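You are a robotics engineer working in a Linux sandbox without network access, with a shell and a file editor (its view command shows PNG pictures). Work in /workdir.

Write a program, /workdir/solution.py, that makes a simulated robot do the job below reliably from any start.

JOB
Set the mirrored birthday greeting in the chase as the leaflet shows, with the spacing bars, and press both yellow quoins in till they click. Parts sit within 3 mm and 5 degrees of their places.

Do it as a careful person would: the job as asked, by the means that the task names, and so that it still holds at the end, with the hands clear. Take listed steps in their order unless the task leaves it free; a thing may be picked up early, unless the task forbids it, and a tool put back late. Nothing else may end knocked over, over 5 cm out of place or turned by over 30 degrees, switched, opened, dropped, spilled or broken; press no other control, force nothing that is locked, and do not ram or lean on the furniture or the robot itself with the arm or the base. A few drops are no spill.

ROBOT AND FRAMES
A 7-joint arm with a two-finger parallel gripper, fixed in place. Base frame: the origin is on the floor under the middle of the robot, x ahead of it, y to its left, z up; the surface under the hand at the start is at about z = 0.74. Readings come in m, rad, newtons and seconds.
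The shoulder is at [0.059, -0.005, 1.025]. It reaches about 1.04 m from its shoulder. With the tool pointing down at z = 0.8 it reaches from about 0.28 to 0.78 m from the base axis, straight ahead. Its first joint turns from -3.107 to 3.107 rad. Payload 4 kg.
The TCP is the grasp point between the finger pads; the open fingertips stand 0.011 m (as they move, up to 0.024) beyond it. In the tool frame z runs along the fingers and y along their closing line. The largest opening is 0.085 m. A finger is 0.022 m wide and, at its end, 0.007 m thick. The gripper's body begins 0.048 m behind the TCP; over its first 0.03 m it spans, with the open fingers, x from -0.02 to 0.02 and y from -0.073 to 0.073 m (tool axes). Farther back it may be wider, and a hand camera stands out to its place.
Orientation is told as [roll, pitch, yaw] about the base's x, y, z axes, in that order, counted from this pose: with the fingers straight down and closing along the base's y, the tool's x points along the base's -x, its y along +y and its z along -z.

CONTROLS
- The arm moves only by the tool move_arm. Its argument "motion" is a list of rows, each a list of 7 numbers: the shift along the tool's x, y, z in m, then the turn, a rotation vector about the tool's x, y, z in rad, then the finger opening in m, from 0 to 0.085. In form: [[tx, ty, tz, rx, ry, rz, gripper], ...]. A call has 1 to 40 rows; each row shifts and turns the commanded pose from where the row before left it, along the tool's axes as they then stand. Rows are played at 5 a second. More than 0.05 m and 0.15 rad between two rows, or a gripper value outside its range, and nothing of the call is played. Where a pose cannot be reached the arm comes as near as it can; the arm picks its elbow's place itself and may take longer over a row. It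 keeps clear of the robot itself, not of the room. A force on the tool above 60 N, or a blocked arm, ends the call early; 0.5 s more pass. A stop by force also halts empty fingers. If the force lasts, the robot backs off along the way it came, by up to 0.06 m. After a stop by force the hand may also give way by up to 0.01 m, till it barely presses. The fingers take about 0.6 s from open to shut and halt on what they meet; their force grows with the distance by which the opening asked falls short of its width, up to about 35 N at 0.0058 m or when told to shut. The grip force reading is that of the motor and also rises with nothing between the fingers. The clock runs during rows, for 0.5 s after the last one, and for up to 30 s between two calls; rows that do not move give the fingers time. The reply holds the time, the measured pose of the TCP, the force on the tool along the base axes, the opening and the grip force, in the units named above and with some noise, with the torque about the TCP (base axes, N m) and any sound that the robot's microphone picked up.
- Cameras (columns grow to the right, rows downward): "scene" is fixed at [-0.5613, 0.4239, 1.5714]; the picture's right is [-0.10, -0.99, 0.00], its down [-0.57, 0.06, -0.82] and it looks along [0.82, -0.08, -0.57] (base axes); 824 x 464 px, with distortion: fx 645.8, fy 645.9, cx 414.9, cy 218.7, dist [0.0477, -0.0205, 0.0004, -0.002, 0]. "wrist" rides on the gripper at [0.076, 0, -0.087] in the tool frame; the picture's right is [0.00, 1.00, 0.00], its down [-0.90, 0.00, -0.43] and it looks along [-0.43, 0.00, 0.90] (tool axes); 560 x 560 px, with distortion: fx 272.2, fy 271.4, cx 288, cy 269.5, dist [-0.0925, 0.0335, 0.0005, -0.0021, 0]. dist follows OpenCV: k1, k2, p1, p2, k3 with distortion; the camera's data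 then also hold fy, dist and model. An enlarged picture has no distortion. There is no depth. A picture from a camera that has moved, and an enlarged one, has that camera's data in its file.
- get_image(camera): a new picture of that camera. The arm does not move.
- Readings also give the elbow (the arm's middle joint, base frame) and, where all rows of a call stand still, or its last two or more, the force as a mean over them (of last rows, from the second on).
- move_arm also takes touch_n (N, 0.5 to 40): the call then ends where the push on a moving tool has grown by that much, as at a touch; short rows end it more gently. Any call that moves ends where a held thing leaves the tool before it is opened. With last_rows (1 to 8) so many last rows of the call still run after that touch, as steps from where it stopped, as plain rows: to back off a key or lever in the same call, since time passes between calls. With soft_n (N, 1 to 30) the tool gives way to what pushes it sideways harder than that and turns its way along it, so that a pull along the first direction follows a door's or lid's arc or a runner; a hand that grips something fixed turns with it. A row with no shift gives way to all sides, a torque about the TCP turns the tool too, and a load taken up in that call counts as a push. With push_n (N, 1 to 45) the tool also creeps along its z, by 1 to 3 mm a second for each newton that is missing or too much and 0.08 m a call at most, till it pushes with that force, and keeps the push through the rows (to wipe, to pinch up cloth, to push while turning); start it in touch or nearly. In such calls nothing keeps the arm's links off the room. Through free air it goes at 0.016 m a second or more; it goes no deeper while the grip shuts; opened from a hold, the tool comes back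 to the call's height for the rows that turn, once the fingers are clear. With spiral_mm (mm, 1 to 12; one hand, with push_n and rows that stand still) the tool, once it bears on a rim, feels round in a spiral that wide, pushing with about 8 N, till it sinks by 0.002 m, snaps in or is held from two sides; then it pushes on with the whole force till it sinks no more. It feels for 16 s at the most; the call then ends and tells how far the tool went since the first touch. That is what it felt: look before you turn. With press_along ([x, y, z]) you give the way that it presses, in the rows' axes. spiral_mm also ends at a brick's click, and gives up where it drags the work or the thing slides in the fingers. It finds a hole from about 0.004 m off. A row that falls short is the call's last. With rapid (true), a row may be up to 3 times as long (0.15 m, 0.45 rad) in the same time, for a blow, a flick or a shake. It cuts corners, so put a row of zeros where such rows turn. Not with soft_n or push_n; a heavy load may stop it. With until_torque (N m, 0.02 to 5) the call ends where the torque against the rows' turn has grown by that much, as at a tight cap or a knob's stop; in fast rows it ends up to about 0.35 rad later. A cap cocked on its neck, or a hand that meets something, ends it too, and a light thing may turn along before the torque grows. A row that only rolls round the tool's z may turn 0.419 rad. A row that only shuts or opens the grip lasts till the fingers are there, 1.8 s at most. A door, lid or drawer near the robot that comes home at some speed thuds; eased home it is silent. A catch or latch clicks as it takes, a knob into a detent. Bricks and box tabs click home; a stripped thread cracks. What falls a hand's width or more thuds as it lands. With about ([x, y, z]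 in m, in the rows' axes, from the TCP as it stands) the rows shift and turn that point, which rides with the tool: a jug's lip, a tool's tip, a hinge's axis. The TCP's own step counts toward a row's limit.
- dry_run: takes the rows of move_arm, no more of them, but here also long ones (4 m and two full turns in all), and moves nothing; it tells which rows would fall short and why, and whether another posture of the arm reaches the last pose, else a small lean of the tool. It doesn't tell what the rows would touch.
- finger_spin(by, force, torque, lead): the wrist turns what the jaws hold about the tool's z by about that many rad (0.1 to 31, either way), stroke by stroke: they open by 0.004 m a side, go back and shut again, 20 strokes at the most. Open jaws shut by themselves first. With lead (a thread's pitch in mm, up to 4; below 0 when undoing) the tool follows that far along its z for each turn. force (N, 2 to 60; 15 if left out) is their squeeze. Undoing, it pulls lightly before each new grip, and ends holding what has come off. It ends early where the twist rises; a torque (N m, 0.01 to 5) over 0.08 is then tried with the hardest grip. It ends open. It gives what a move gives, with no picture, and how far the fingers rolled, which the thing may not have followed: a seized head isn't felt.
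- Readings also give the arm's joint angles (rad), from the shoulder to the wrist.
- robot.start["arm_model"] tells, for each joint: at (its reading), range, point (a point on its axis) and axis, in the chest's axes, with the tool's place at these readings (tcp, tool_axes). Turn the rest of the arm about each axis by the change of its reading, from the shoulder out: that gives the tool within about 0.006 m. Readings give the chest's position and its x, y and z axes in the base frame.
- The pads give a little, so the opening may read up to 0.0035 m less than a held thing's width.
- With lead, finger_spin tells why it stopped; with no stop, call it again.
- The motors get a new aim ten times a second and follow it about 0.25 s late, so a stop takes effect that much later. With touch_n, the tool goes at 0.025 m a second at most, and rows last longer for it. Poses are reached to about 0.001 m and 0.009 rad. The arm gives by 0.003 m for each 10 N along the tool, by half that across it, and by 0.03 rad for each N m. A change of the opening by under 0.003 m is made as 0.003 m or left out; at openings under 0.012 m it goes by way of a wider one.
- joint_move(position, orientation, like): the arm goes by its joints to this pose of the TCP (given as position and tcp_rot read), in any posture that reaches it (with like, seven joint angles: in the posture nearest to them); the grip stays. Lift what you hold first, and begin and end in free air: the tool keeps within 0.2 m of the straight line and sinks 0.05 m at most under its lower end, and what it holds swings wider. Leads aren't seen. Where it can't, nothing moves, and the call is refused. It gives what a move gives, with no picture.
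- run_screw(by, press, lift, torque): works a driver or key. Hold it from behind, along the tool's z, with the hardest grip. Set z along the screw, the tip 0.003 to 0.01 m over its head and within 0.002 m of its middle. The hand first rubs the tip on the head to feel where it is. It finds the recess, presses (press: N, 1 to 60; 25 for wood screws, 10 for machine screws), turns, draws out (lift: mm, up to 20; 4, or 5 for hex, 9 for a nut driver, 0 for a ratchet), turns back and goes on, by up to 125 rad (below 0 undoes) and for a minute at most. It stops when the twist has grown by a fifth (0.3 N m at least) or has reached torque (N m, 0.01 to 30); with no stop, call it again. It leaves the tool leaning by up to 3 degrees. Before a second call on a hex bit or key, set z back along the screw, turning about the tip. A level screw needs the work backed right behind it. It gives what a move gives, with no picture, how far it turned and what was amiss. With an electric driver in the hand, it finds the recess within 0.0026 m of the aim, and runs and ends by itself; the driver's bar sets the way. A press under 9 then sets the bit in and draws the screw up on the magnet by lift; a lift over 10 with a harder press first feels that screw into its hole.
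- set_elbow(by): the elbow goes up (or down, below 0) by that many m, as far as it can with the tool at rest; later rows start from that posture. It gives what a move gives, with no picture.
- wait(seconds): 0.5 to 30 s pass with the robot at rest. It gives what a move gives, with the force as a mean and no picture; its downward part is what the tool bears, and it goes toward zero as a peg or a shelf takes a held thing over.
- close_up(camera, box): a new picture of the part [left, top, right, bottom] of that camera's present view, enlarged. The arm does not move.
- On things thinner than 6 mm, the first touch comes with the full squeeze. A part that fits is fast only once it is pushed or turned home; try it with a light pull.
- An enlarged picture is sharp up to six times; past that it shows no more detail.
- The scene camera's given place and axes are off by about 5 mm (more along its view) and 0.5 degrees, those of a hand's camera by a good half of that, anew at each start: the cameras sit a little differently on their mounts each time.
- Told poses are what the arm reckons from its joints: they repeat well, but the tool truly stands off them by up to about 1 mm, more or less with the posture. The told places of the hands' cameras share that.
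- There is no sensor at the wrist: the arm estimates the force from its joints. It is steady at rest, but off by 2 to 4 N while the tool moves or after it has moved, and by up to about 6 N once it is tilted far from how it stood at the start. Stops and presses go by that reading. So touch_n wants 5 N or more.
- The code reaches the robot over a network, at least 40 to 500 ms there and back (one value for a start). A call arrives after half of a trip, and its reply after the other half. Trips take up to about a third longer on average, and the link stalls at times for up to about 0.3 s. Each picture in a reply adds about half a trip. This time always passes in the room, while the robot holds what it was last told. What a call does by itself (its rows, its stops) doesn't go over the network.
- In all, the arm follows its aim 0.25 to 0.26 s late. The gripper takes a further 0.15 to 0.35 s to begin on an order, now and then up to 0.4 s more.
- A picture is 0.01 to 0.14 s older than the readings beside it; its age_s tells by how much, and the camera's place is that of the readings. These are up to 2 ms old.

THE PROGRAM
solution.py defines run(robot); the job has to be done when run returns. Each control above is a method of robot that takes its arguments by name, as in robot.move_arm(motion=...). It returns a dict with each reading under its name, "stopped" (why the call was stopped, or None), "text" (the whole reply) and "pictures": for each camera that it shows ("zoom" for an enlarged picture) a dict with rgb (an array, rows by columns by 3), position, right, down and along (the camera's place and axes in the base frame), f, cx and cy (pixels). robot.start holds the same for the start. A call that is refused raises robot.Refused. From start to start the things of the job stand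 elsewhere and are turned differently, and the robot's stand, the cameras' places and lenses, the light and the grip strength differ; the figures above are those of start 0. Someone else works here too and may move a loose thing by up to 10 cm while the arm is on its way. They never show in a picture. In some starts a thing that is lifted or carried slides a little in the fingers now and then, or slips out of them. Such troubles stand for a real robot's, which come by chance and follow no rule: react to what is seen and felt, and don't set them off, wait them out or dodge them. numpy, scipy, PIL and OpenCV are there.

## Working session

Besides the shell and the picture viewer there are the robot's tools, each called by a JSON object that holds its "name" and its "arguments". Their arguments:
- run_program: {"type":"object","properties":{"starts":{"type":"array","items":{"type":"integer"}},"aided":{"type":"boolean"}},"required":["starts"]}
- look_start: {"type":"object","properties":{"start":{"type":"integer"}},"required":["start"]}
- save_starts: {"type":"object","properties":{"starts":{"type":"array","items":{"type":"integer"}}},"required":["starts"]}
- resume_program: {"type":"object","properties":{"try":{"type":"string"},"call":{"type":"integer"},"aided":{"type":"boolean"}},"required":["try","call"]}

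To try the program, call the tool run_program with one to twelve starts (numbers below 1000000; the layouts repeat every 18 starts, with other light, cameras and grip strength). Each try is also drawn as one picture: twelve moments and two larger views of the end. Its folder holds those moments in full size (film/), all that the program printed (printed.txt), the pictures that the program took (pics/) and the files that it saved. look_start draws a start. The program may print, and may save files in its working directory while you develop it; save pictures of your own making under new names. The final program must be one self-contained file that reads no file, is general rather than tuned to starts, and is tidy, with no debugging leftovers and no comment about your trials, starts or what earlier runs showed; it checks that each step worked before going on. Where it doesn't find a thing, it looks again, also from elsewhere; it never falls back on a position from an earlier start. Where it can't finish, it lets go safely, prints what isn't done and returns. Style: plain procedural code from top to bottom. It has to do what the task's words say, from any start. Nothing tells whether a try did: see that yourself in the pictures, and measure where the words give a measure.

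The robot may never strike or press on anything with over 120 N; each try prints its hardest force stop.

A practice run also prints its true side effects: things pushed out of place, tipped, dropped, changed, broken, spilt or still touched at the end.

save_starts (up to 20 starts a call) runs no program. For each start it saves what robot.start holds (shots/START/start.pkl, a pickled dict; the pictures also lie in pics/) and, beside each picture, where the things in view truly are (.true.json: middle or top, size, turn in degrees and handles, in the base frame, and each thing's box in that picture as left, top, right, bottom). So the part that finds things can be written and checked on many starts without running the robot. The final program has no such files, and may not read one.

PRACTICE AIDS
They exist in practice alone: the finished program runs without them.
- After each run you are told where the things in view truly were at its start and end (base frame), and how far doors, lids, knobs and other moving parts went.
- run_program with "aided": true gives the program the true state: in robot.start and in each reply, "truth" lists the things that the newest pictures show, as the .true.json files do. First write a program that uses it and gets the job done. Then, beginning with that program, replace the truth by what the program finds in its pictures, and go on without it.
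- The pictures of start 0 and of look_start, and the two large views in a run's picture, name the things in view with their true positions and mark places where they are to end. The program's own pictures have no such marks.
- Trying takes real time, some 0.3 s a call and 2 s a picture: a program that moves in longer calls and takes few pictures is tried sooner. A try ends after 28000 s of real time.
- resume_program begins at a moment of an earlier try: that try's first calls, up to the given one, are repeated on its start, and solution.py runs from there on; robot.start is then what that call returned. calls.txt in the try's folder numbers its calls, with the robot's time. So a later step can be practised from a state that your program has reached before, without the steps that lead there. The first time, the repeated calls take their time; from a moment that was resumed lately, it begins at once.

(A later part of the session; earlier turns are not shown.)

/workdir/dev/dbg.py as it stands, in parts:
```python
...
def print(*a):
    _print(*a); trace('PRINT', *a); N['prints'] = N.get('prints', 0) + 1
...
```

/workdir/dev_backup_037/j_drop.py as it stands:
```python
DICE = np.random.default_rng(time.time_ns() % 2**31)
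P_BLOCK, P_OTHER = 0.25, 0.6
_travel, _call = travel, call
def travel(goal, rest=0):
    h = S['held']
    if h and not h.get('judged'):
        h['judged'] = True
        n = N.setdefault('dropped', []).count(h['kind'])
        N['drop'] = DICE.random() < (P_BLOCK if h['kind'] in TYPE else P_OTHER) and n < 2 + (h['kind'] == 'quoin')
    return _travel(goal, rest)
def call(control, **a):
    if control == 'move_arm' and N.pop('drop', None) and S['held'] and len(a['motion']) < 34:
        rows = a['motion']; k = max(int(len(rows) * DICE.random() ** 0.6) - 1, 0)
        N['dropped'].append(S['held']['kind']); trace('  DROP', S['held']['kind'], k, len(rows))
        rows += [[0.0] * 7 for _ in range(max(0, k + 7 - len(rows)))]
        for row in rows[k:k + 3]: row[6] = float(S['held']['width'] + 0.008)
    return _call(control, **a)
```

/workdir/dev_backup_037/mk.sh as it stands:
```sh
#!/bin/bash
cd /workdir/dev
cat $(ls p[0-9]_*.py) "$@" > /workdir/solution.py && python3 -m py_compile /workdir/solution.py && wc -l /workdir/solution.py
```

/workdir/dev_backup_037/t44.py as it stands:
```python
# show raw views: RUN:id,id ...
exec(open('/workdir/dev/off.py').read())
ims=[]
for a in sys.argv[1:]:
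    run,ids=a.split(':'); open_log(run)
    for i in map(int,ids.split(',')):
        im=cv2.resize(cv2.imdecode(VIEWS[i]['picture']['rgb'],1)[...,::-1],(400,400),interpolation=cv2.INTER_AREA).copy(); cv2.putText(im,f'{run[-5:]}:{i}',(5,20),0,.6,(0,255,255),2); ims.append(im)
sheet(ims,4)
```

{"name": "run_program", "arguments": {"starts": [31036,31058,31014,31019,31087,31100,31009,31092,31001,31002]}}

```text
start 31036: the program ran to its end; ended at 1742 s after 835 calls; force stops 0; side effects: none; picture: runs/060_start31036/film.png
truly, at the start (base frame, m): steel chase middle [0.571, 0.286, 0.75], turned -135.0 degrees; star block middle [0.738, 0.068, 0.761], turned -9.0 degrees; letter h block middle [0.319, 0.509, 0.761], turned -52.0 degrees; letter a block middle [0.326, 0.597, 0.761], turned -49.0 degrees; letter p block middle [0.381, 0.411, 0.761], turned -112.0 degrees; letter p block middle [0.661, 0.059, 0.761], turned -58.0 degrees; letter y block middle [0.285, 0.397, 0.761], turned -80.0 degrees; star block middle [0.459, 0.436, 0.761], turned 165.0 degrees; letter b block middle [0.347, 0.363, 0.761], turned -164.0 degrees; letter i block middle [0.224, 0.497, 0.761], turned -76.0 degrees; letter r block middle [0.681, 0.01, 0.761], turned 135.0 degrees; letter t block middle [0.262, 0.456, 0.761], turned -41.0 degrees; letter h block middle [0.371, 0.641, 0.758], turned 170.0 degrees; letter d block middle [0.604, 0.101, 0.761], turned 117.0 degrees; letter a block middle [0.18, 0.524, 0.758], turned -109.0 degrees; letter y block middle [0.47, 0.535, 0.758], turned 127.0 degrees
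truly, at the end (base frame, m): steel chase middle [0.571, 0.286, 0.75], turned -135.0 degrees; star block middle [0.541, 0.198, 0.758], turned -135.0 degrees; letter h block middle [0.56, 0.218, 0.758], turned -135.0 degrees; letter a block middle [0.578, 0.236, 0.758], turned -135.0 degrees; letter p block middle [0.609, 0.268, 0.758], turned -135.0 degrees; letter p block middle [0.594, 0.253, 0.758], turned -135.0 degrees; letter y block middle [0.626, 0.284, 0.758], turned -135.0 degrees; star block middle [0.646, 0.304, 0.758], turned -135.0 degrees; letter b block middle [0.504, 0.23, 0.758], turned -135.0 degrees; letter i block middle [0.516, 0.242, 0.758], turned -135.0 degrees; letter r block middle [0.528, 0.254, 0.758], turned -135.0 degrees; letter t block middle [0.543, 0.269, 0.758], turned -135.0 degrees; letter h block middle [0.559, 0.285, 0.758], turned -135.0 degrees; letter d block middle [0.576, 0.302, 0.758], turned -135.0 degrees; letter a block middle [0.595, 0.321, 0.758], turned -135.0 degrees; letter y block middle [0.613, 0.34, 0.758], turned -135.0 degrees
The grip on the letter A missed.
The forme is set and both quoins have clicked.
MB 240 steps 52 calls 835 views 213 cpu 124

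start 31058: the program ran to its end; ended at 1799 s after 795 calls; force stops 0; side effects: none; picture: runs/060_start31058/film.png
truly, at the start (base frame, m): steel chase middle [0.479, 0.353, 0.75], turned 105.0 degrees; star block middle [0.478, 0.038, 0.752], turned -15.0 degrees; letter h block middle [0.213, 0.543, 0.761], turned -54.0 degrees; letter a block middle [0.115, 0.537, 0.761], turned -47.0 degrees; letter p block middle [0.292, 0.604, 0.761], turned 157.0 degrees; letter p block middle [0.61, 0.076, 0.761], turned 23.0 degrees; letter y block middle [0.38, 0.512, 0.761], turned -51.0 degrees; star block middle [0.232, 0.337, 0.757], turned 13.0 degrees; letter b block middle [0.34, 0.579, 0.761], turned -126.0 degrees; letter i block middle [0.186, 0.609, 0.761], turned -48.0 degrees; letter r block middle [0.534, 0.067, 0.761], turned -31.0 degrees; letter t block middle [0.158, 0.507, 0.761], turned -149.0 degrees; letter h block middle [0.265, 0.516, 0.761], turned 157.0 degrees; letter d block middle [0.544, 0.132, 0.761], turned -147.0 degrees; letter a block middle [0.214, 0.442, 0.761], turned -137.0 degrees; letter y block middle [0.334, 0.454, 0.761], turned 175.0 degrees
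truly, at the end (base frame, m): steel chase middle [0.479, 0.353, 0.75], turned 105.0 degrees; star block middle [0.419, 0.423, 0.758], turned 105.0 degrees; letter h block middle [0.426, 0.397, 0.758], turned 105.0 degrees; letter a block middle [0.497, 0.315, 0.758], turned 105.0 degrees; letter p block middle [0.444, 0.329, 0.758], turned 105.0 degrees; letter p block middle [0.439, 0.349, 0.758], turned 105.0 degrees; letter y block middle [0.45, 0.306, 0.758], turned 105.0 degrees; star block middle [0.457, 0.279, 0.758], turned 105.0 degrees; letter b block middle [0.464, 0.44, 0.758], turned 105.0 degrees; letter i block middle [0.469, 0.423, 0.758], turned -75.0 degrees; letter r block middle [0.473, 0.406, 0.758], turned 105.0 degrees; letter t block middle [0.479, 0.385, 0.758], turned 105.0 degrees; letter h block middle [0.484, 0.364, 0.758], turned 105.0 degrees; letter d block middle [0.491, 0.341, 0.758], turned 105.0 degrees; letter a block middle [0.432, 0.373, 0.758], turned 105.0 degrees; letter y block middle [0.504, 0.29, 0.758], turned 105.0 degrees
The forme is set and both quoins have clicked.
MB 229 steps 46 calls 795 views 186 cpu 114

start 31014: the program ran to its end; ended at 2329 s after 930 calls; force stops 0; side effects: none; picture: runs/060_start31014/film.png
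truly, at the start (base frame, m): steel chase middle [0.548, 0.291, 0.75], turned -151.0 degrees; star block middle [0.733, -0.144, 0.752], turned 148.0 degrees; letter h block middle [0.305, 0.55, 0.761], turned -32.0 degrees; letter a block middle [0.257, 0.374, 0.757], turned 6.0 degrees; letter p block middle [0.217, 0.527, 0.761], turned 13.0 degrees; letter p block middle [0.616, 0.016, 0.757], turned -176.0 degrees; letter y block middle [0.346, 0.439, 0.761], turned 148.0 degrees; star block middle [0.435, 0.407, 0.761], turned -79.0 degrees; letter b block middle [0.414, 0.486, 0.761], turned -25.0 degrees; letter i block middle [0.185, 0.426, 0.746], turned 41.0 degrees; letter r block middle [0.775, -0.07, 0.758], turned 3.0 degrees; letter t block middle [0.292, 0.46, 0.761], turned -66.0 degrees; letter h block middle [0.366, 0.62, 0.761], turned 60.0 degrees; letter d block middle [0.825, 0.005, 0.761], turned 51.0 degrees; letter a block middle [0.4, 0.54, 0.761], turned 140.0 degrees; letter y block middle [0.499, 0.509, 0.757], turned 175.0 degrees
truly, at the end (base frame, m): steel chase middle [0.548, 0.291, 0.75], turned -151.0 degrees; star block middle [0.624, 0.289, 0.758], turned -151.0 degrees; letter h block middle [0.518, 0.229, 0.758], turned -151.0 degrees; letter a block middle [0.579, 0.319, 0.758], turned -151.0 degrees; letter p block middle [0.561, 0.253, 0.758], turned -151.0 degrees; letter p block middle [0.579, 0.264, 0.758], turned -151.0 degrees; letter y block middle [0.6, 0.275, 0.758], turned -151.0 degrees; star block middle [0.494, 0.216, 0.758], turned -151.0 degrees; letter b block middle [0.467, 0.255, 0.758], turned -151.0 degrees; letter i block middle [0.482, 0.264, 0.758], turned -151.0 degrees; letter r block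 middle [0.497, 0.272, 0.758], turned -151.0 degrees; letter t block middle [0.516, 0.283, 0.758], turned -151.0 degrees; letter h block middle [0.535, 0.294, 0.758], turned -151.0 degrees; letter d block middle [0.557, 0.306, 0.758], turned -151.0 degrees; letter a block middle [0.54, 0.241, 0.758], turned -151.0 degrees; letter y block middle [0.602, 0.332, 0.758], turned -151.0 degrees
The letter H slipped out of the fingers.
The quoin slipped out of the fingers.
The forme is set and both quoins have clicked.
MB 228 steps 56 calls 930 views 241 cpu 145

start 31019: the program ran to its end; ended at 1971 s after 829 calls; force stops 0; side effects: none; picture: runs/060_start31019/film.png
truly, at the start (base frame, m): steel chase middle [0.571, 0.383, 0.75], turned -46.0 degrees; star block middle [0.619, 0.077, 0.756], turned -144.0 degrees; letter h block middle [0.285, 0.569, 0.761], turned 55.0 degrees; letter a block middle [0.216, 0.464, 0.752], turned -139.0 degrees; letter p block middle [0.176, 0.542, 0.761], turned 106.0 degrees; letter p block middle [0.694, 0.105, 0.761], turned 131.0 degrees; letter y block middle [0.409, 0.565, 0.761], turned 104.0 degrees; star block middle [0.438, 0.485, 0.761], turned 173.0 degrees; letter b block middle [0.472, 0.565, 0.761], turned -32.0 degrees; letter i block middle [0.303, 0.49, 0.761], turned 28.0 degrees; letter r block middle [0.834, 0.042, 0.755], turned 175.0 degrees; letter t block middle [0.261, 0.513, 0.761], turned -35.0 degrees; letter h block middle [0.292, 0.683, 0.761], turned -63.0 degrees; letter d block middle [0.603, 0.166, 0.761], turned 171.0 degrees; letter a block middle [0.256, 0.642, 0.761], turned -140.0 degrees; letter y block middle [0.35, 0.51, 0.761], turned 64.0 degrees
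truly, at the end (base frame, m): steel chase middle [0.571, 0.383, 0.75], turned -46.0 degrees; star block middle [0.554, 0.458, 0.758], turned -46.0 degrees; letter h block middle [0.571, 0.371, 0.758], turned -46.0 degrees; letter a block middle [0.536, 0.407, 0.758], turned -46.0 degrees; letter p block middle [0.59, 0.421, 0.758], turned -46.0 degrees; letter p block middle [0.604, 0.406, 0.758], turned -46.0 degrees; letter y block middle [0.518, 0.427, 0.758], turned -46.0 degrees; star block middle [0.657, 0.351, 0.758], turned -46.0 degrees; letter b block middle [0.625, 0.314, 0.758], turned -46.0 degrees; letter i block middle [0.614, 0.327, 0.758], turned 134.0 degrees; letter r block middle [0.601, 0.339, 0.758], turned -46.0 degrees; letter t block middle [0.587, 0.355, 0.758], turned -46.0 degrees; letter h block middle [0.639, 0.37, 0.758], turned -46.0 degrees; letter d block middle [0.554, 0.389, 0.758], turned -46.0 degrees; letter a block middle [0.621, 0.389, 0.758], turned -46.0 degrees; letter y block middle [0.574, 0.438, 0.758], turned -46.0 degrees
The grip on the letter B missed.
The forme is set and both quoins have clicked.
MB 227 steps 49 calls 829 views 211 cpu 106

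start 31087: the program ran to its end; ended at 1812 s after 761 calls; force stops 0; side effects: none; picture: runs/060_start31087/film.png
truly, at the start (base frame, m): steel chase middle [0.483, -0.178, 0.75], turned 165.0 degrees; star block middle [0.273, -0.6, 0.752], turned -49.0 degrees; letter h block middle [0.292, 0.126, 0.756], turned -119.0 degrees; letter a block middle [0.434, 0.133, 0.761], turned -151.0 degrees; letter p block middle [0.459, 0.242, 0.758], turned -39.0 degrees; letter p block middle [0.283, -0.482, 0.752], turned 37.0 degrees; letter y block middle [0.529, 0.123, 0.761], turned 9.0 degrees; star block middle [0.488, 0.004, 0.761], turned -42.0 degrees; letter b block middle [0.528, 0.052, 0.761], turned 84.0 degrees; letter i block middle [0.344, 0.102, 0.761], turned -13.0 degrees; letter r block middle [0.382, -0.554, 0.761], turned -6.0 degrees; letter t block middle [0.351, 0.188, 0.761], turned 28.0 degrees; letter h block middle [0.547, 0.2, 0.761], turned -66.0 degrees; letter d block middle [0.349, -0.309, 0.752], turned -78.0 degrees; letter a block middle [0.35, 0.021, 0.761], turned -91.0 degrees; letter y block middle [0.407, 0.03, 0.761], turned 71.0 degrees
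truly, at the end (base frame, m): steel chase middle [0.483, -0.178, 0.75], turned 165.0 degrees; star block middle [0.392, -0.195, 0.758], turned 165.0 degrees; letter h block middle [0.476, -0.167, 0.758], turned 165.0 degrees; letter a block middle [0.442, -0.208, 0.758], turned 165.0 degrees; letter p block middle [0.465, -0.215, 0.758], turned 165.0 degrees; letter p block middle [0.486, -0.22, 0.758], turned 165.0 degrees; letter y block middle [0.55, -0.188, 0.758], turned 165.0 degrees; star block middle [0.535, -0.233, 0.758], turned 165.0 degrees; letter b block middle [0.4, -0.147, 0.758], turned 165.0 degrees; letter i block middle [0.417, -0.152, 0.758], turned -15.0 degrees; letter r block middle [0.434, -0.156, 0.758], turned 165.0 degrees; letter t block middle [0.454, -0.162, 0.758], turned 165.0 degrees; letter h block middle [0.418, -0.202, 0.758], turned 165.0 degrees; letter d block middle [0.499, -0.174, 0.758], turned 165.0 degrees; letter a block middle [0.524, -0.181, 0.758], turned 165.0 degrees; letter y block middle [0.508, -0.226, 0.758], turned 165.0 degrees
The red bar slipped out of the fingers.
The forme is set and both quoins have clicked.
MB 228 steps 46 calls 761 views 192 cpu 121

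start 31100: the program ran to its end; ended at 1583 s after 779 calls; force stops 0; side effects: none; picture: runs/060_start31100/film.png
truly, at the start (base frame, m): steel chase middle [0.441, 0.418, 0.75], turned -124.0 degrees; star block middle [0.55, 0.15, 0.761], turned -44.0 degrees; letter h block middle [0.249, 0.647, 0.761], turned 132.0 degrees; letter a block middle [0.196, 0.621, 0.761], turned 37.0 degrees; letter p block middle [0.294, 0.694, 0.761], turned -55.0 degrees; letter p block middle [0.546, 0.081, 0.757], turned 171.0 degrees; letter y block middle [0.356, 0.576, 0.761], turned -142.0 degrees; star block middle [0.275, 0.501, 0.761], turned -2.0 degrees; letter b block middle [0.073, 0.584, 0.761], turned 65.0 degrees; letter i block middle [0.207, 0.667, 0.761], turned -112.0 degrees; letter r block middle [0.704, 0.118, 0.761], turned 11.0 degrees; letter t block middle [0.168, 0.572, 0.761], turned 169.0 degrees; letter h block middle [0.227, 0.705, 0.761], turned -43.0 degrees; letter d block middle [0.508, 0.192, 0.761], turned -51.0 degrees; letter a block middle [0.206, 0.486, 0.761], turned -1.0 degrees; letter y block middle [0.262, 0.567, 0.761], turned -48.0 degrees
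truly, at the end (base frame, m): steel chase middle [0.441, 0.418, 0.75], turned -124.0 degrees; star block middle [0.426, 0.327, 0.758], turned -124.0 degrees; letter h block middle [0.429, 0.415, 0.758], turned -124.0 degrees; letter a block middle [0.456, 0.37, 0.758], turned -124.0 degrees; letter p block middle [0.47, 0.39, 0.758], turned -124.0 degrees; letter p block middle [0.481, 0.407, 0.758], turned -124.0 degrees; letter y block middle [0.495, 0.427, 0.758], turned -124.0 degrees; star block middle [0.511, 0.45, 0.758], turned -124.0 degrees; letter b block middle [0.385, 0.351, 0.758], turned -124.0 degrees; letter i block middle [0.394, 0.365, 0.758], turned 56.0 degrees; letter r block middle [0.404, 0.379, 0.758], turned -124.0 degrees; letter t block middle [0.416, 0.397, 0.758], turned -124.0 degrees; letter h block middle [0.442, 0.349, 0.758], turned -124.0 degrees; letter d block middle [0.442, 0.435, 0.758], turned -124.0 degrees; letter a block middle [0.457, 0.457, 0.758], turned -124.0 degrees; letter y block middle [0.472, 0.479, 0.758], turned -124.0 degrees
The forme is set and both quoins have clicked.
MB 227 steps 49 calls 779 views 193 cpu 118

start 31009: the program ran to its end; ended at 1693 s after 831 calls; force stops 0; side effects: none; picture: runs/060_start31009/film.png
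truly, at the start (base frame, m): steel chase middle [0.462, 0.421, 0.75], turned -53.0 degrees; star block middle [0.602, -0.02, 0.752], turned 179.0 degrees; letter h block middle [0.219, 0.62, 0.761], turned -54.0 degrees; letter a block middle [0.088, 0.572, 0.758], turned 72.0 degrees; letter p block middle [0.363, 0.595, 0.761], turned -4.0 degrees; letter p block middle [0.601, 0.079, 0.761], turned -147.0 degrees; letter y block middle [0.199, 0.523, 0.761], turned -52.0 degrees; star block middle [0.297, 0.529, 0.761], turned -45.0 degrees; letter b block middle [0.157, 0.723, 0.751], turned -56.0 degrees; letter i block middle [0.18, 0.665, 0.761], turned -44.0 degrees; letter r block middle [0.533, 0.068, 0.752], turned -15.0 degrees; letter t block middle [0.157, 0.593, 0.761], turned 157.0 degrees; letter h block middle [0.121, 0.632, 0.761], turned 155.0 degrees; letter d block middle [0.516, 0.214, 0.761], turned 120.0 degrees; letter a block middle [0.28, 0.591, 0.761], turned 156.0 degrees; letter y block middle [0.298, 0.695, 0.761], turned 85.0 degrees
truly, at the end (base frame, m): steel chase middle [0.462, 0.421, 0.75], turned -53.0 degrees; star block middle [0.544, 0.378, 0.758], turned -53.0 degrees; letter h block middle [0.461, 0.408, 0.758], turned -53.0 degrees; letter a block middle [0.512, 0.42, 0.758], turned -53.0 degrees; letter p block middle [0.485, 0.456, 0.758], turned -53.0 degrees; letter p block middle [0.498, 0.439, 0.758], turned -53.0 degrees; letter y block middle [0.471, 0.475, 0.758], turned -53.0 degrees; star block middle [0.454, 0.497, 0.758], turned -53.0 degrees; letter b block middle [0.508, 0.346, 0.758], turned -53.0 degrees; letter i block middle [0.498, 0.36, 0.758], turned -53.0 degrees; letter r block middle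 [0.487, 0.374, 0.758], turned -53.0 degrees; letter t block middle [0.474, 0.391, 0.758], turned -53.0 degrees; letter h block middle [0.528, 0.4, 0.758], turned -53.0 degrees; letter d block middle [0.446, 0.428, 0.758], turned -53.0 degrees; letter a block middle [0.43, 0.449, 0.758], turned -53.0 degrees; letter y block middle [0.414, 0.47, 0.758], turned -53.0 degrees
The forme is set and both quoins have clicked.
MB 231 steps 50 calls 831 views 214 cpu 125

start 31092: the program ran to its end; ended at 1638 s after 760 calls; force stops 0; side effects: none; picture: runs/060_start31092/film.png
truly, at the start (base frame, m): steel chase middle [0.527, -0.129, 0.75], turned -41.0 degrees; star block middle [0.327, -0.539, 0.752], turned -112.0 degrees; letter h block middle [0.43, 0.161, 0.761], turned -71.0 degrees; letter a block middle [0.387, 0.226, 0.761], turned 3.0 degrees; letter p block middle [0.594, 0.166, 0.761], turned 125.0 degrees; letter p block middle [0.309, -0.437, 0.752], turned -111.0 degrees; letter y block middle [0.598, 0.274, 0.761], turned -50.0 degrees; star block middle [0.475, 0.051, 0.761], turned -44.0 degrees; letter b block middle [0.499, 0.128, 0.761], turned -19.0 degrees; letter i block middle [0.526, 0.222, 0.761], turned -169.0 degrees; letter r block middle [0.465, -0.506, 0.761], turned -83.0 degrees; letter t block middle [0.338, 0.145, 0.752], turned 45.0 degrees; letter h block middle [0.563, 0.099, 0.761], turned 65.0 degrees; letter d block middle [0.396, -0.355, 0.761], turned 69.0 degrees; letter a block middle [0.412, 0.062, 0.761], turned 1.0 degrees; letter y block middle [0.554, 0.035, 0.761], turned 121.0 degrees
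truly, at the end (base frame, m): steel chase middle [0.527, -0.13, 0.75], turned -41.0 degrees; star block middle [0.503, -0.057, 0.758], turned -41.0 degrees; letter h block middle [0.596, -0.136, 0.758], turned -41.0 degrees; letter a block middle [0.49, -0.109, 0.758], turned -41.0 degrees; letter p block middle [0.558, -0.104, 0.758], turned -41.0 degrees; letter p block middle [0.542, -0.09, 0.758], turned -41.0 degrees; letter y block middle [0.524, -0.075, 0.758], turned -41.0 degrees; star block middle [0.616, -0.154, 0.758], turned -41.0 degrees; letter b block middle [0.588, -0.193, 0.758], turned -41.0 degrees; letter i block middle [0.575, -0.182, 0.758], turned -41.0 degrees; letter r block middle [0.562, -0.17, 0.758], turned -41.0 degrees; letter t block middle [0.546, -0.156, 0.758], turned -41.0 degrees; letter h block middle [0.529, -0.142, 0.758], turned -41.0 degrees; letter d block middle [0.51, -0.126, 0.758], turned -41.0 degrees; letter a block middle [0.576, -0.12, 0.758], turned -41.0 degrees; letter y block middle [0.47, -0.092, 0.758], turned -41.0 degrees
The forme is set and both quoins have clicked.
MB 231 steps 47 calls 760 views 195 cpu 123

start 31001: the program ran to its end; ended at 1820 s after 867 calls; force stops 0; side effects: none; picture: runs/060_start31001/film.png
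truly, at the start (base frame, m): steel chase middle [0.571, 0.383, 0.75], turned -46.0 degrees; star block middle [0.619, 0.077, 0.756], turned -144.0 degrees; letter h block middle [0.285, 0.569, 0.761], turned 55.0 degrees; letter a block middle [0.216, 0.464, 0.752], turned -139.0 degrees; letter p block middle [0.176, 0.542, 0.761], turned 106.0 degrees; letter p block middle [0.694, 0.105, 0.761], turned 131.0 degrees; letter y block middle [0.409, 0.565, 0.761], turned 104.0 degrees; star block middle [0.438, 0.485, 0.761], turned 173.0 degrees; letter b block middle [0.472, 0.565, 0.761], turned -32.0 degrees; letter i block middle [0.303, 0.49, 0.761], turned 28.0 degrees; letter r block middle [0.834, 0.042, 0.755], turned 175.0 degrees; letter t block middle [0.261, 0.513, 0.761], turned -35.0 degrees; letter d block middle [0.603, 0.166, 0.761], turned 171.0 degrees; letter a block middle [0.256, 0.642, 0.761], turned -140.0 degrees; letter y block middle [0.35, 0.51, 0.761], turned 64.0 degrees; brown spacing bar middle [0.815, 0.269, 0.753], turned 115.0 degrees
truly, at the end (base frame, m): steel chase middle [0.571, 0.383, 0.75], turned -46.0 degrees; star block middle [0.554, 0.458, 0.758], turned -46.0 degrees; letter h block middle [0.571, 0.371, 0.758], turned -46.0 degrees; letter a block middle [0.537, 0.407, 0.758], turned -46.0 degrees; letter p block middle [0.59, 0.421, 0.758], turned -46.0 degrees; letter p block middle [0.604, 0.406, 0.758], turned -46.0 degrees; letter y block middle [0.518, 0.427, 0.758], turned -46.0 degrees; star block middle [0.657, 0.351, 0.758], turned -46.0 degrees; letter b block middle [0.625, 0.314, 0.758], turned -46.0 degrees; letter i block middle [0.614, 0.327, 0.758], turned 134.0 degrees; letter r block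 middle [0.601, 0.339, 0.758], turned -46.0 degrees; letter t block middle [0.587, 0.355, 0.758], turned -46.0 degrees; letter h block middle [0.639, 0.37, 0.758], turned -46.0 degrees; letter d block middle [0.554, 0.389, 0.758], turned -46.0 degrees; letter a block middle [0.621, 0.389, 0.758], turned -46.0 degrees; letter y block middle [0.574, 0.438, 0.758], turned -46.0 degrees
The forme is set and both quoins have clicked.
MB 233 steps 52 calls 867 views 220 cpu 114

start 31002: the program ran to its end; ended at 1721 s after 753 calls; force stops 0; side effects: none; picture: runs/060_start31002/film.png
truly, at the start (base frame, m): steel chase middle [0.527, -0.129, 0.75], turned -41.0 degrees; star block middle [0.327, -0.539, 0.752], turned -112.0 degrees; letter h block middle [0.43, 0.161, 0.761], turned -70.0 degrees; letter a block middle [0.387, 0.226, 0.761], turned 3.0 degrees; letter p block middle [0.594, 0.167, 0.761], turned 125.0 degrees; letter p block middle [0.31, -0.437, 0.752], turned -111.0 degrees; letter y block middle [0.598, 0.274, 0.761], turned -50.0 degrees; star block middle [0.475, 0.051, 0.761], turned -44.0 degrees; letter b block middle [0.499, 0.128, 0.761], turned -19.0 degrees; letter i block middle [0.526, 0.222, 0.761], turned -169.0 degrees; letter r block middle [0.465, -0.506, 0.761], turned -83.0 degrees; letter t block middle [0.337, 0.146, 0.752], turned 45.0 degrees; letter h block middle [0.563, 0.099, 0.761], turned 66.0 degrees; letter d block middle [0.396, -0.355, 0.761], turned 69.0 degrees; letter a block middle [0.412, 0.062, 0.761], turned 1.0 degrees; letter y block middle [0.554, 0.035, 0.761], turned 121.0 degrees
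truly, at the end (base frame, m): steel chase middle [0.527, -0.129, 0.75], turned -41.0 degrees; star block middle [0.503, -0.057, 0.758], turned -41.0 degrees; letter h block middle [0.529, -0.142, 0.758], turned -41.0 degrees; letter a block middle [0.491, -0.109, 0.758], turned -41.0 degrees; letter p block middle [0.558, -0.104, 0.758], turned -41.0 degrees; letter p block middle [0.542, -0.09, 0.758], turned -41.0 degrees; letter y block middle [0.524, -0.075, 0.758], turned -41.0 degrees; star block middle [0.616, -0.153, 0.758], turned -41.0 degrees; letter b block middle [0.588, -0.193, 0.758], turned -41.0 degrees; letter i block middle [0.575, -0.181, 0.758], turned -41.0 degrees; letter r block middle [0.562, -0.17, 0.758], turned -41.0 degrees; letter t block middle [0.546, -0.156, 0.758], turned -41.0 degrees; letter h block middle [0.596, -0.136, 0.758], turned -41.0 degrees; letter d block middle [0.51, -0.126, 0.758], turned -41.0 degrees; letter a block middle [0.577, -0.119, 0.758], turned -41.0 degrees; letter y block middle [0.47, -0.092, 0.758], turned -41.0 degrees
The silver bar slipped out of the fingers.
The forme is set and both quoins have clicked.
MB 240 steps 45 calls 753 views 194 cpu 114
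```

```bash
cd /workdir/dev; cat fin.py; python3 fin.py 060; python3 fin.py 059 2>&1 | tail -12; cat j_drop.py
```

```text
exec(open('/workdir/dev/off.py').read())
for run in sorted(sum([glob.glob(f'/workdir/runs/{a}*/log.pkl') for a in sys.argv[1:]],[])):
    run=run.split('/')[-2]; open_log(run); H=holders()
    if not all(H): print(run,'missing',sum(not h for h in H)); continue
    d=np.array([offsets(h,s).mean(0)*1e3 for h,s in zip(H,S['slots'])])
    ang=[min(np.degrees(norm(turn_vector(in_chase(h['pose'])[0]@t))) for t in SHAPES[h['kind']]['same']+[about_z(np.pi)]*(h['kind']=='H')) for h in H]
    L=[i for i,s in enumerate(S['slots']) if s['kind'] in TYPE]
    print(run,f'letters {norm(d[L]).max():.1f}','brown',d[7],'red',d[16],'silver',d[17],'quoins',d[18],d[19],f'ang {max(ang):.1f}','clicks',S.get('locked',len(S.get('clicks',[]))))
060_start31001 letters 0.6 brown [ 0.    0.15 -0.  ] red [-0.48 -0.3   0.01] silver [0.53 0.14 0.  ] quoins [-0.14  0.36  0.83] [-0.17 -0.33  0.  ] ang 3.7 clicks 2
060_start31002 letters 0.5 brown [ 0.16  0.57 -0.01] red [ 0.52 -0.33 -0.01] silver [ 0.57  0.41 -0.01] quoins [ 0.31 -0.37 -0.01] [-0.18 -0.48 -0.01] ang 0.8 clicks 2
060_start31009 letters 0.5 brown [ 0.17  0.5  -0.01] red [-0.14 -0.46 -0.01] silver [ 0.66 -0.12 -0.02] quoins [ 0.16 -0.37 -0.02] [-0.11 -0.27 -0.02] ang 0.5 clicks 2
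060_start31014 letters 0.5 brown [ 0.01 -0.09  0.  ] red [ 0.73 -0.2   0.  ] silver [0.98 0.42 0.01] quoins [ 0.27 -0.47  0.01] [ 0.19 -0.45  0.01] ang 0.6 clicks 2
060_start31019 letters 0.5 brown [-0.1   0.19 -0.01] red [ 0.86 -0.25 -0.01] silver [ 0.77  0.03 -0.01] quoins [ 0.05 -0.4  -0.01] [-0.15 -0.21 -0.01] ang 0.9 clicks 2
060_start31036 letters 0.6 brown [-0.19 -0.06  0.  ] red [-0.26 -0.23 -0.  ] silver [-0.81  0.48  0.  ] quoins [ 0.08 -0.42  0.  ] [-0.01 -0.4  -0.  ] ang 0.4 clicks 2
060_start31058 letters 0.4 brown [-0.08  0.27  0.  ] red [ 0.29 -0.04  0.  ] silver [0.43 0.64 0.  ] quoins [ 0.13 -0.36  0.  ] [ 0.01 -0.38  0.  ] ang 0.6 clicks 2
060_start31087 letters 0.4 brown [ 0.18  0.05 -0.  ] red [ 0.22 -0.18 -0.01] silver [ 0.62  0.09 -0.  ] quoins [ 0.21 -0.45 -0.  ] [ 0.08 -0.45 -0.  ] ang 0.6 clicks 2
060_start31092 letters 1.3 brown [-0.08 -0.64 -0.  ] red [-0.26 -0.17 -0.02] silver [ 0.58  0.04 -0.02] quoins [ 0.17 -0.55 -0.02] [-0.22 -0.62 -0.02] ang 1.3 clicks 2
060_start31100 letters 0.5 brown [-0.09 -0.06 -0.01] red [-0.24 -0.09 -0.01] silver [-0.2   0.06 -0.01] quoins [ 0.22 -0.57 -0.01] [-0.04 -0.47 -0.01] ang 0.6 clicks 2
059_start30025 letters 0.6 brown [ 0.16 -0.05 -0.  ] red [ 0.89 -0.94 -0.  ] silver [-0.44 -0.32 -0.01] quoins [ 0.09 -0.46 -0.01] [ 0.06 -0.4  -0.01] ang 0.6 clicks 2
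059_start31009 missing 20
059_start31014 missing 20
059_start31019 missing 18
059_start31036 missing 20
059_start31058 missing 20
059_start31062 letters 0.5 brown [ 0.26  0.3  -0.  ] red [-0.13 -0.16  0.  ] silver [-0.14  0.58 -0.  ] quoins [ 0.05 -0.36 -0.  ] [-0.06 -0.45 -0.  ] ang 1.1 clicks 2
059_start31079 letters 0.4 brown [ 0.29  0.31 -0.  ] red [ 0.29 -0.44 -0.  ] silver [ 0.83  0.44 -0.01] quoins [ 0.06 -0.43 -0.01] [-0.1  -0.45 -0.01] ang 1.0 clicks 2
059_start31085 letters 0.5 brown [ 0.27  0.42 -0.  ] red [ 0.86 -0.2  -0.  ] silver [ 0.27  0.2  -0.01] quoins [ 0.03 -0.26 -0.01] [-0.1  -0.31 -0.01] ang 0.6 clicks 2
059_start31087 missing 19
059_start31100 missing 20
059_start31110 letters 0.4 brown [0.3  0.04 0.  ] red [ 1.04 -0.22  0.  ] silver [0.98 0.22 0.  ] quoins [ 0.26 -0.46  0.  ] [ 0.09 -0.44 -0.  ] ang 0.6 clicks 2
DICE = np.random.default_rng(time.time_ns() % 2**31)
P_BLOCK, P_OTHER = 0.12, 0.6
_travel, _call = travel, call
def travel(goal, rest=0):
    h = S['held']
    if h and not h.get('judged'):
        h['judged'] = True
        n = N.setdefault('dropped', []).count(h['kind'])
        N['drop'] = DICE.random() < (P_BLOCK if h['kind'] in TYPE else P_OTHER) and n < 2 + (h['kind'] == 'quoin')
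    return _travel(goal, rest)
def call(control, **a):
    if control == 'move_arm' and N.pop('drop', None) and S['held'] and len(a['motion']) < 34:
        rows = a['motion']; k = max(int(len(rows) * DICE.random() ** 0.6) - 1, 0)
        N['dropped'].append(S['held']['kind']); trace('  DROP', S['held']['kind'], k, len(rows))
        rows += [[0.0] * 7 for _ in range(max(0, k + 7 - len(rows)))]
        for row in rows[k:k + 3]: row[6] = float(S['held']['width'] + 0.008)
    return _call(control, **a)
```

View /workdir/runs/060_start31087/film.png

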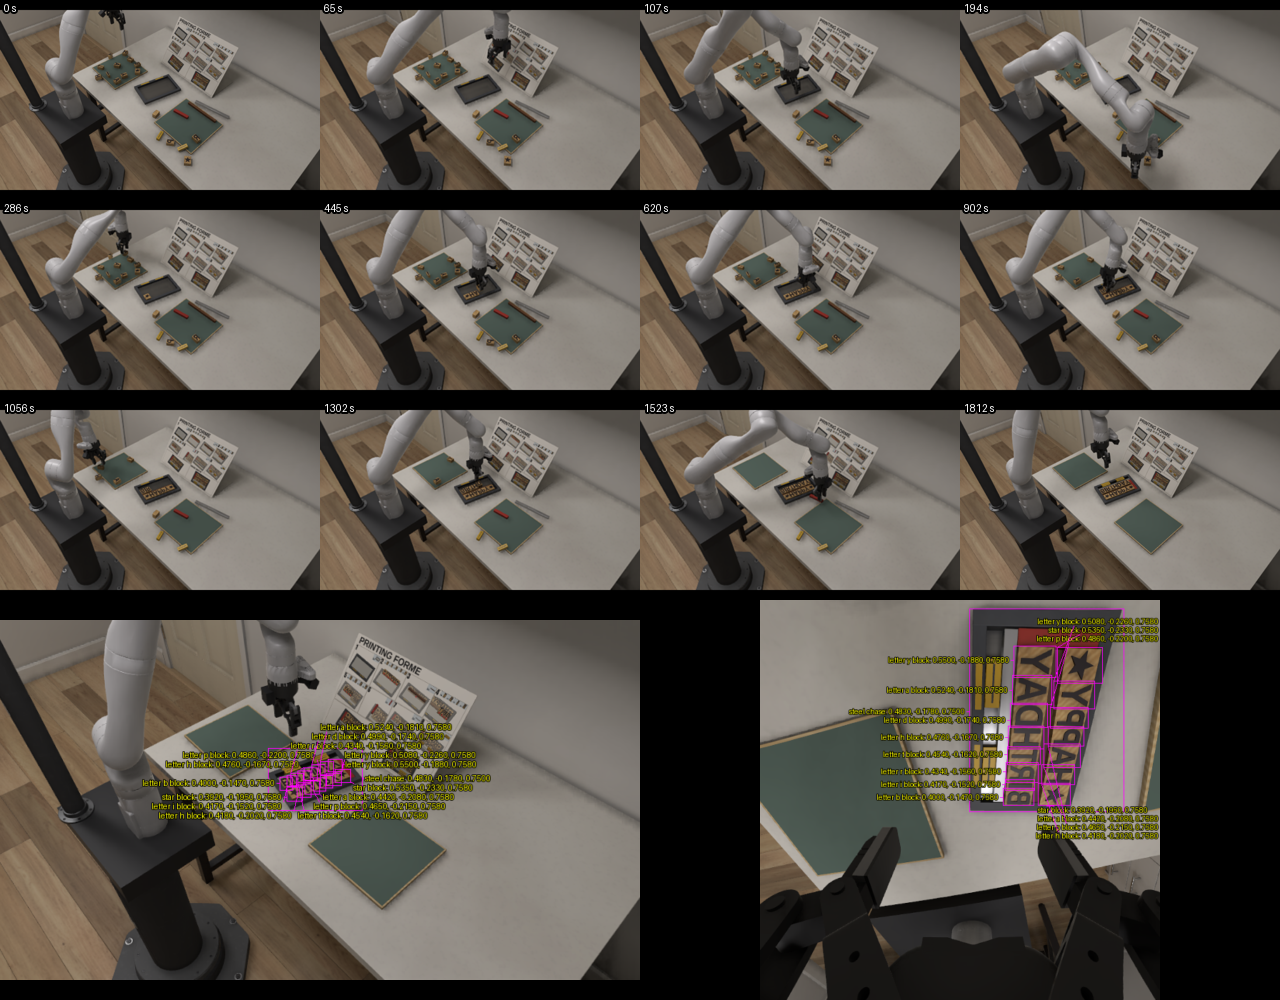

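```bash
cd /workdir/dev; grep -v '^       ' ../runs/060_start31001/trace.txt | tail -22 | cut -c1-170; grep -n "snap\|pop" ../runs/060_start31001/trace.txt | cut -c1-220; python3 t44.py 060_start31001:214,215,216,217,218,219; echo "RES=('051_start30021',34)
_resume=resume
def resume(robot):
    _resume(robot); S['handled']=set(KIT[:16]); inspect_chase()" > j_res.py; ./mk.sh dbg.py j_res.py
```

```text
  find quo:0.78 at(770.3,-43.1,9.1) y76.1 t1
  pinch_out False
  pick quo:0.78 at(770.3,-43.1,9.1) y76.1 t1 lean 1 w 16 open 34 askew 0 tip [ 0.   0.  -1.5]
  picked True
  take True
    load 211 False shift [0. 0. 0.] turn [0. 0. 0.]
    load 212 True shift [-0.69 -0.28  0.82] turn [ 0.    0.99 -0.14]
    chase [-0.3   0.04] -0.01
    load 213 False shift [0. 0. 0.] turn [0. 0. 0.]
    chase [-0.05 -0.04] -0.00
  enter True
  lay_aside None
    chase [0.41 0.05] 0.02
    revise [214, 215] 0.27 1.2s 21 > 21 red:1.08 in(-90.0,15.1,3.0) y0.0 t0 | H:1.01 in(56.5,40.0,6.5) y-0.3 t0 | *:1.01 in(83.4,40.0,6.5) y-0.1 t0 | sil:1.00 in(0.7,-33.
    revise [214, 215, 216, 217] 0.27 1.4s 21 > 21 red:1.08 in(-90.4,15.0,3.0) y0.1 t0 | *:1.05 in(-66.0,39.6,6.5) y0.0 t0 | Y:1.02 in(-38.0,39.6,6.5) y-0.2 t0 | Y:1.01 in
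  inspect_chase True
STEP 50 call 855 slot 19 quoin quo:0.81 in(-46.3,-49.7,4.5) y-0.5 t0 [-0.38 -0.77  0.  ] cpu 113
    chase [-0.07 -0.06] 0.00
    revise [218, 219] 0.27 0.8s 21 > 21 red:1.13 in(-90.1,15.3,3.0) y0.1 t0 | H:1.10 in(56.5,40.0,6.5) y-0.0 t0 | *:1.09 in(83.5,40.0,6.5) y0.0 t0 | *:1.06 in(-65.8,39.9,
  inspect_chase True
PRINT The forme is set and both quoins have clicked.
PRINT MB 233 steps 52 calls 867 views 220 cpu 114
1116:       822 move 10 push_n=30 t 1727.2 p [ 46.2 -48.7  37. ] F [-8.4, -4.9, 28.5] w 0.0 j [ 0.23 -1.22]  snap
1166:       860 move 10 push_n=30 t 1810.4 p [-46.8 -49.2  36.8] F [-9.3, -7.1, 30.2] w 0.0 j [ 0.4  -1.25]  snap
2192 /workdir/solution.py
```

View /workdir/v/a.png

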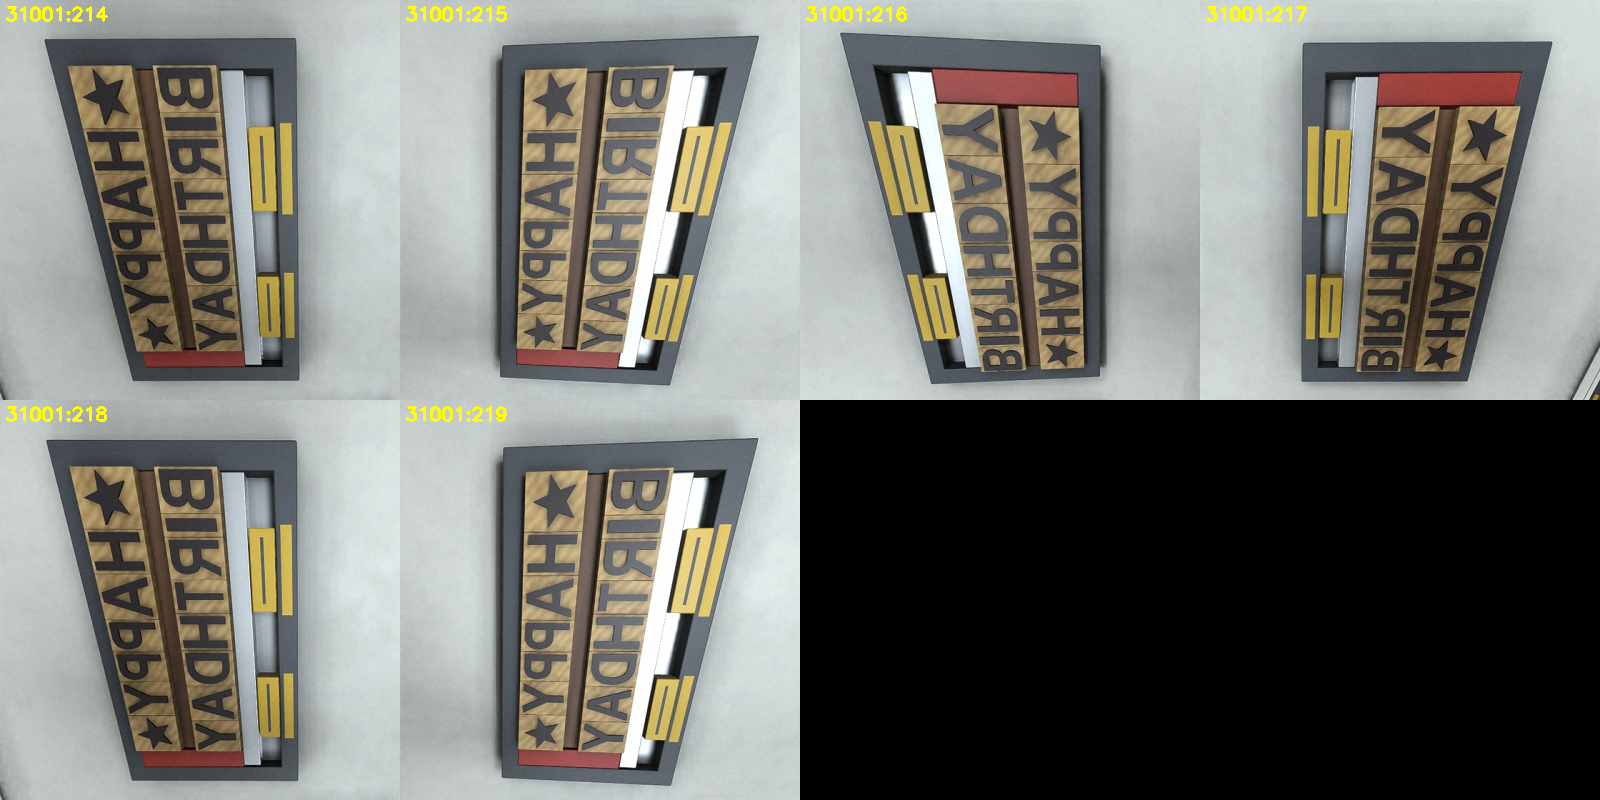

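{"name": "resume_program", "arguments": {"try": "051_start30021", "call": 606}}

```text
start 30021: the program ran to its end; ended at 2059 s after 209 calls; force stops 0; side effects: none; picture: runs/061_start30021/film.png
truly, at the start (base frame, m): steel chase middle [0.52, -0.032, 0.75], turned 131.0 degrees; star block middle [0.38, -0.272, 0.761], turned -5.0 degrees; letter h block middle [0.492, 0.284, 0.761], turned -96.0 degrees; letter a block middle [0.353, 0.305, 0.752], turned 179.0 degrees; letter p block middle [0.59, 0.297, 0.761], turned -167.0 degrees; letter p block middle [0.416, -0.473, 0.752], turned 173.0 degrees; letter y block middle [0.53, 0.377, 0.761], turned -100.0 degrees; star block middle [0.533, 0.139, 0.761], turned -76.0 degrees; letter b block middle [0.605, 0.24, 0.761], turned -2.0 degrees; letter i block middle [0.493, 0.236, 0.761], turned 67.0 degrees; letter r block middle [0.45, -0.352, 0.761], turned 11.0 degrees; letter t block middle [0.552, 0.231, 0.761], turned -68.0 degrees; letter h block middle [0.61, 0.393, 0.757], turned -162.0 degrees; letter d block middle [0.433, -0.229, 0.761], turned -3.0 degrees; letter a block middle [0.382, 0.176, 0.761], turned 85.0 degrees; letter y block middle [0.433, 0.392, 0.756], turned 93.0 degrees
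truly, at the end (base frame, m): steel chase middle [0.52, -0.032, 0.75], turned 131.0 degrees; star block middle [0.435, 0.005, 0.758], turned 131.0 degrees; letter h block middle [0.453, -0.016, 0.758], turned 131.0 degrees; letter a block middle [0.553, -0.057, 0.758], turned 131.0 degrees; letter p block middle [0.486, -0.053, 0.758], turned 131.0 degrees; letter p block middle [0.499, -0.068, 0.758], turned 131.0 degrees; letter y block middle [0.515, -0.086, 0.758], turned 131.0 degrees; star block middle [0.533, -0.107, 0.758], turned 131.0 degrees; letter b block middle [0.468, 0.039, 0.758], turned 131.0 degrees; letter i block middle [0.48, 0.027, 0.758], turned -49.0 degrees; letter r block middle [0.491, 0.014, 0.758], turned 131.0 degrees; letter t block middle [0.505, -0.003, 0.758], turned 131.0 degrees; letter h block middle [0.52, -0.019, 0.758], turned 131.0 degrees; letter d block middle [0.536, -0.037, 0.758], turned 131.0 degrees; letter a block middle [0.47, -0.035, 0.758], turned 131.0 degrees; letter y block middle [0.571, -0.077, 0.758], turned 131.0 degrees
left: []
MB 240 steps 48 calls 815 views 56 cpu 36
```

```bash
cd /workdir/dev; grep -v '^       ' ../runs/061_start30021/trace.txt | sed -n '1,24p' | cut -c1-130; python3 fin.py 061; mkdir -p ../dev_backup_061 && cp p[0-9]_*.py dbg.py ../dev_backup_061/; ./mk.sh; cp ../solution.py ../dev_backup_061/final_061.py; awk 'length>120 {print FILENAME": "FNR}' ../solution.py
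python3 - <<'EOF'
import ast,re,collections
src=open('/workdir/solution.py').read(); tree=ast.parse(src)
loads=collections.Counter(n.id for n in ast.walk(tree) if isinstance(n,ast.Name) and isinstance(n.ctx,ast.Load))
top=[]
for n in tree.body:
    if isinstance(n,ast.FunctionDef): top.append(n.name)
    elif isinstance(n,ast.Assign): top+=[m.id for t in n.targets for m in ast.walk(t) if isinstance(m,ast.Name) and isinstance(m.ctx,ast.Store)]
    elif isinstance(n,(ast.Import,ast.ImportFrom)): top+=[a.asname or a.name for a in n.names]
print('unused top:',[t for t in top if not loads[t]], 'dups:',[k for k,v in collections.Counter(top).items() if v>1])
for f in ast.walk(tree):
    if isinstance(f,ast.FunctionDef):
        st={n.id for n in ast.walk(f) if isinstance(n,ast.Name) and isinstance(n.ctx,ast.Store)}|{a.arg for a in f.args.args}
        ld={n.id for n in ast.walk(f) if isinstance(n,ast.Name) and isinstance(n.ctx,ast.Load)}
        if st-ld-{'_'}: print(f.name,st-ld-{'_'})
print(sorted(set(re.findall(r'S\["(\w+)"\]',src))))
print([l.strip() for l in src.split('\n') if 'print(' in l and 'def ' not in l])
print(re.findall(r'.*(?:open\(|truth|pickle|imwrite|trial|debug|start \d).*',src))
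EOF
```

```text
RESUME /workdir/runs/051_start30021/log.pkl 34
    chase [-0.07 -0.13] -0.03
    revise [0, 1] 0.27 1.3s 19 > 20 *:1.12 in(-65.5,39.8,6.5) y0.0 t0 | *:1.07 in(83.5,39.8,6.5) y-0.0 t0 | Y:1.06 in(-37.5,39.8,6
    revise [0, 1, 2, 3] 0.27 2.1s 19 > 20 *:1.07 in(83.8,40.0,6.5) y-0.0 t0 | *:1.03 in(-65.5,39.9,6.5) y0.0 t0 | Y:1.02 in(-37.5,
  inspect_chase True
STEP 34 call 615 slot 15 Y None None cpu 5
    revise [4, 5] 0.14 0.6s 20 > 20 D:0.97 in(-15.0,-7.9,6.5) y-0.5 t0 | H:0.95 in(9.8,-8.6,6.5) y-0.3 t0 | A:0.79 in(-41.2,-7.8,6
  examine Y:0.75 in(-38.2,-43.3,21.5) y-44.1 t68
  pinch_out False
  pick Y:0.75 in(-38.2,-43.3,21.5) y-44.1 t68 lean 33 w 26 open 44 askew 0 tip [ 0. 13.  4.]
  picked True
  take True
  enter False
    load 6 True shift [-0.79  0.72  0.69] turn [-0.01 -0.62  0.23]
  lay_aside None
    chase [0.08 0.17] 0.03
    revise [7, 8] 0.27 0.7s 20 > 20 *:1.11 in(-65.5,39.9,6.5) y0.1 t0 | *:1.06 in(83.6,39.9,6.5) y0.0 t0 | Y:1.05 in(-37.5,39.9,6.
    revise [7, 8, 9, 10] 0.27 1.1s 20 > 20 *:1.06 in(83.8,39.9,6.5) y-0.0 t0 | *:1.03 in(-65.5,39.9,6.5) y0.1 t0 | P:1.02 in(-14.0
  inspect_chase True
STEP 35 call 640 slot 15 Y None None cpu 9
    revise [11, 12] 0.14 0.3s 20 > 20 Y:0.89 at(578.6,189.3,19.8) y29.7 t0
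  examine Y:0.89 at(578.6,189.3,19.8) y29.7 t0
  find Y:0.89 at(578.6,189.3,19.8) y29.7 t0
  pinch_out False
061_start30021 letters 0.4 brown [-0.08  0.36  0.  ] red [ 1.1  -0.03 -0.  ] silver [ 0.64  0.32 -0.  ] quoins [ 0.23 -0.52  0.  ] [ 0.14 -0.38 -0.  ] ang 0.5 clicks 2
2088 /workdir/solution.py
unused top: ['run'] dups: []
['aim', 'chase', 'draws', 'felt', 'filled', 'floor', 'handled', 'held', 'lens', 'locked', 'mats', 'missed', 'mount', 'opening', 'quoin', 'reply', 'robot', 'slots', 'table', 'tall', 'things', 'tipped', 'tool', 'white']
['print(f"The robot refused {control}: {reason}")', 'print(f"The {name_of(kind)} slipped out of the fingers.")', 'print(f"The grip on the {name_of(held[\'kind\'])} missed.")', 'print(f"The {name_of(held[\'kind\'])} caught on its way in.")', 'print("Not done: the chase and the mats were not found, so nothing is set.")', 'print(f"Not done: {left}." if left else "The forme is set and both quoins have clicked.")']
[]
```

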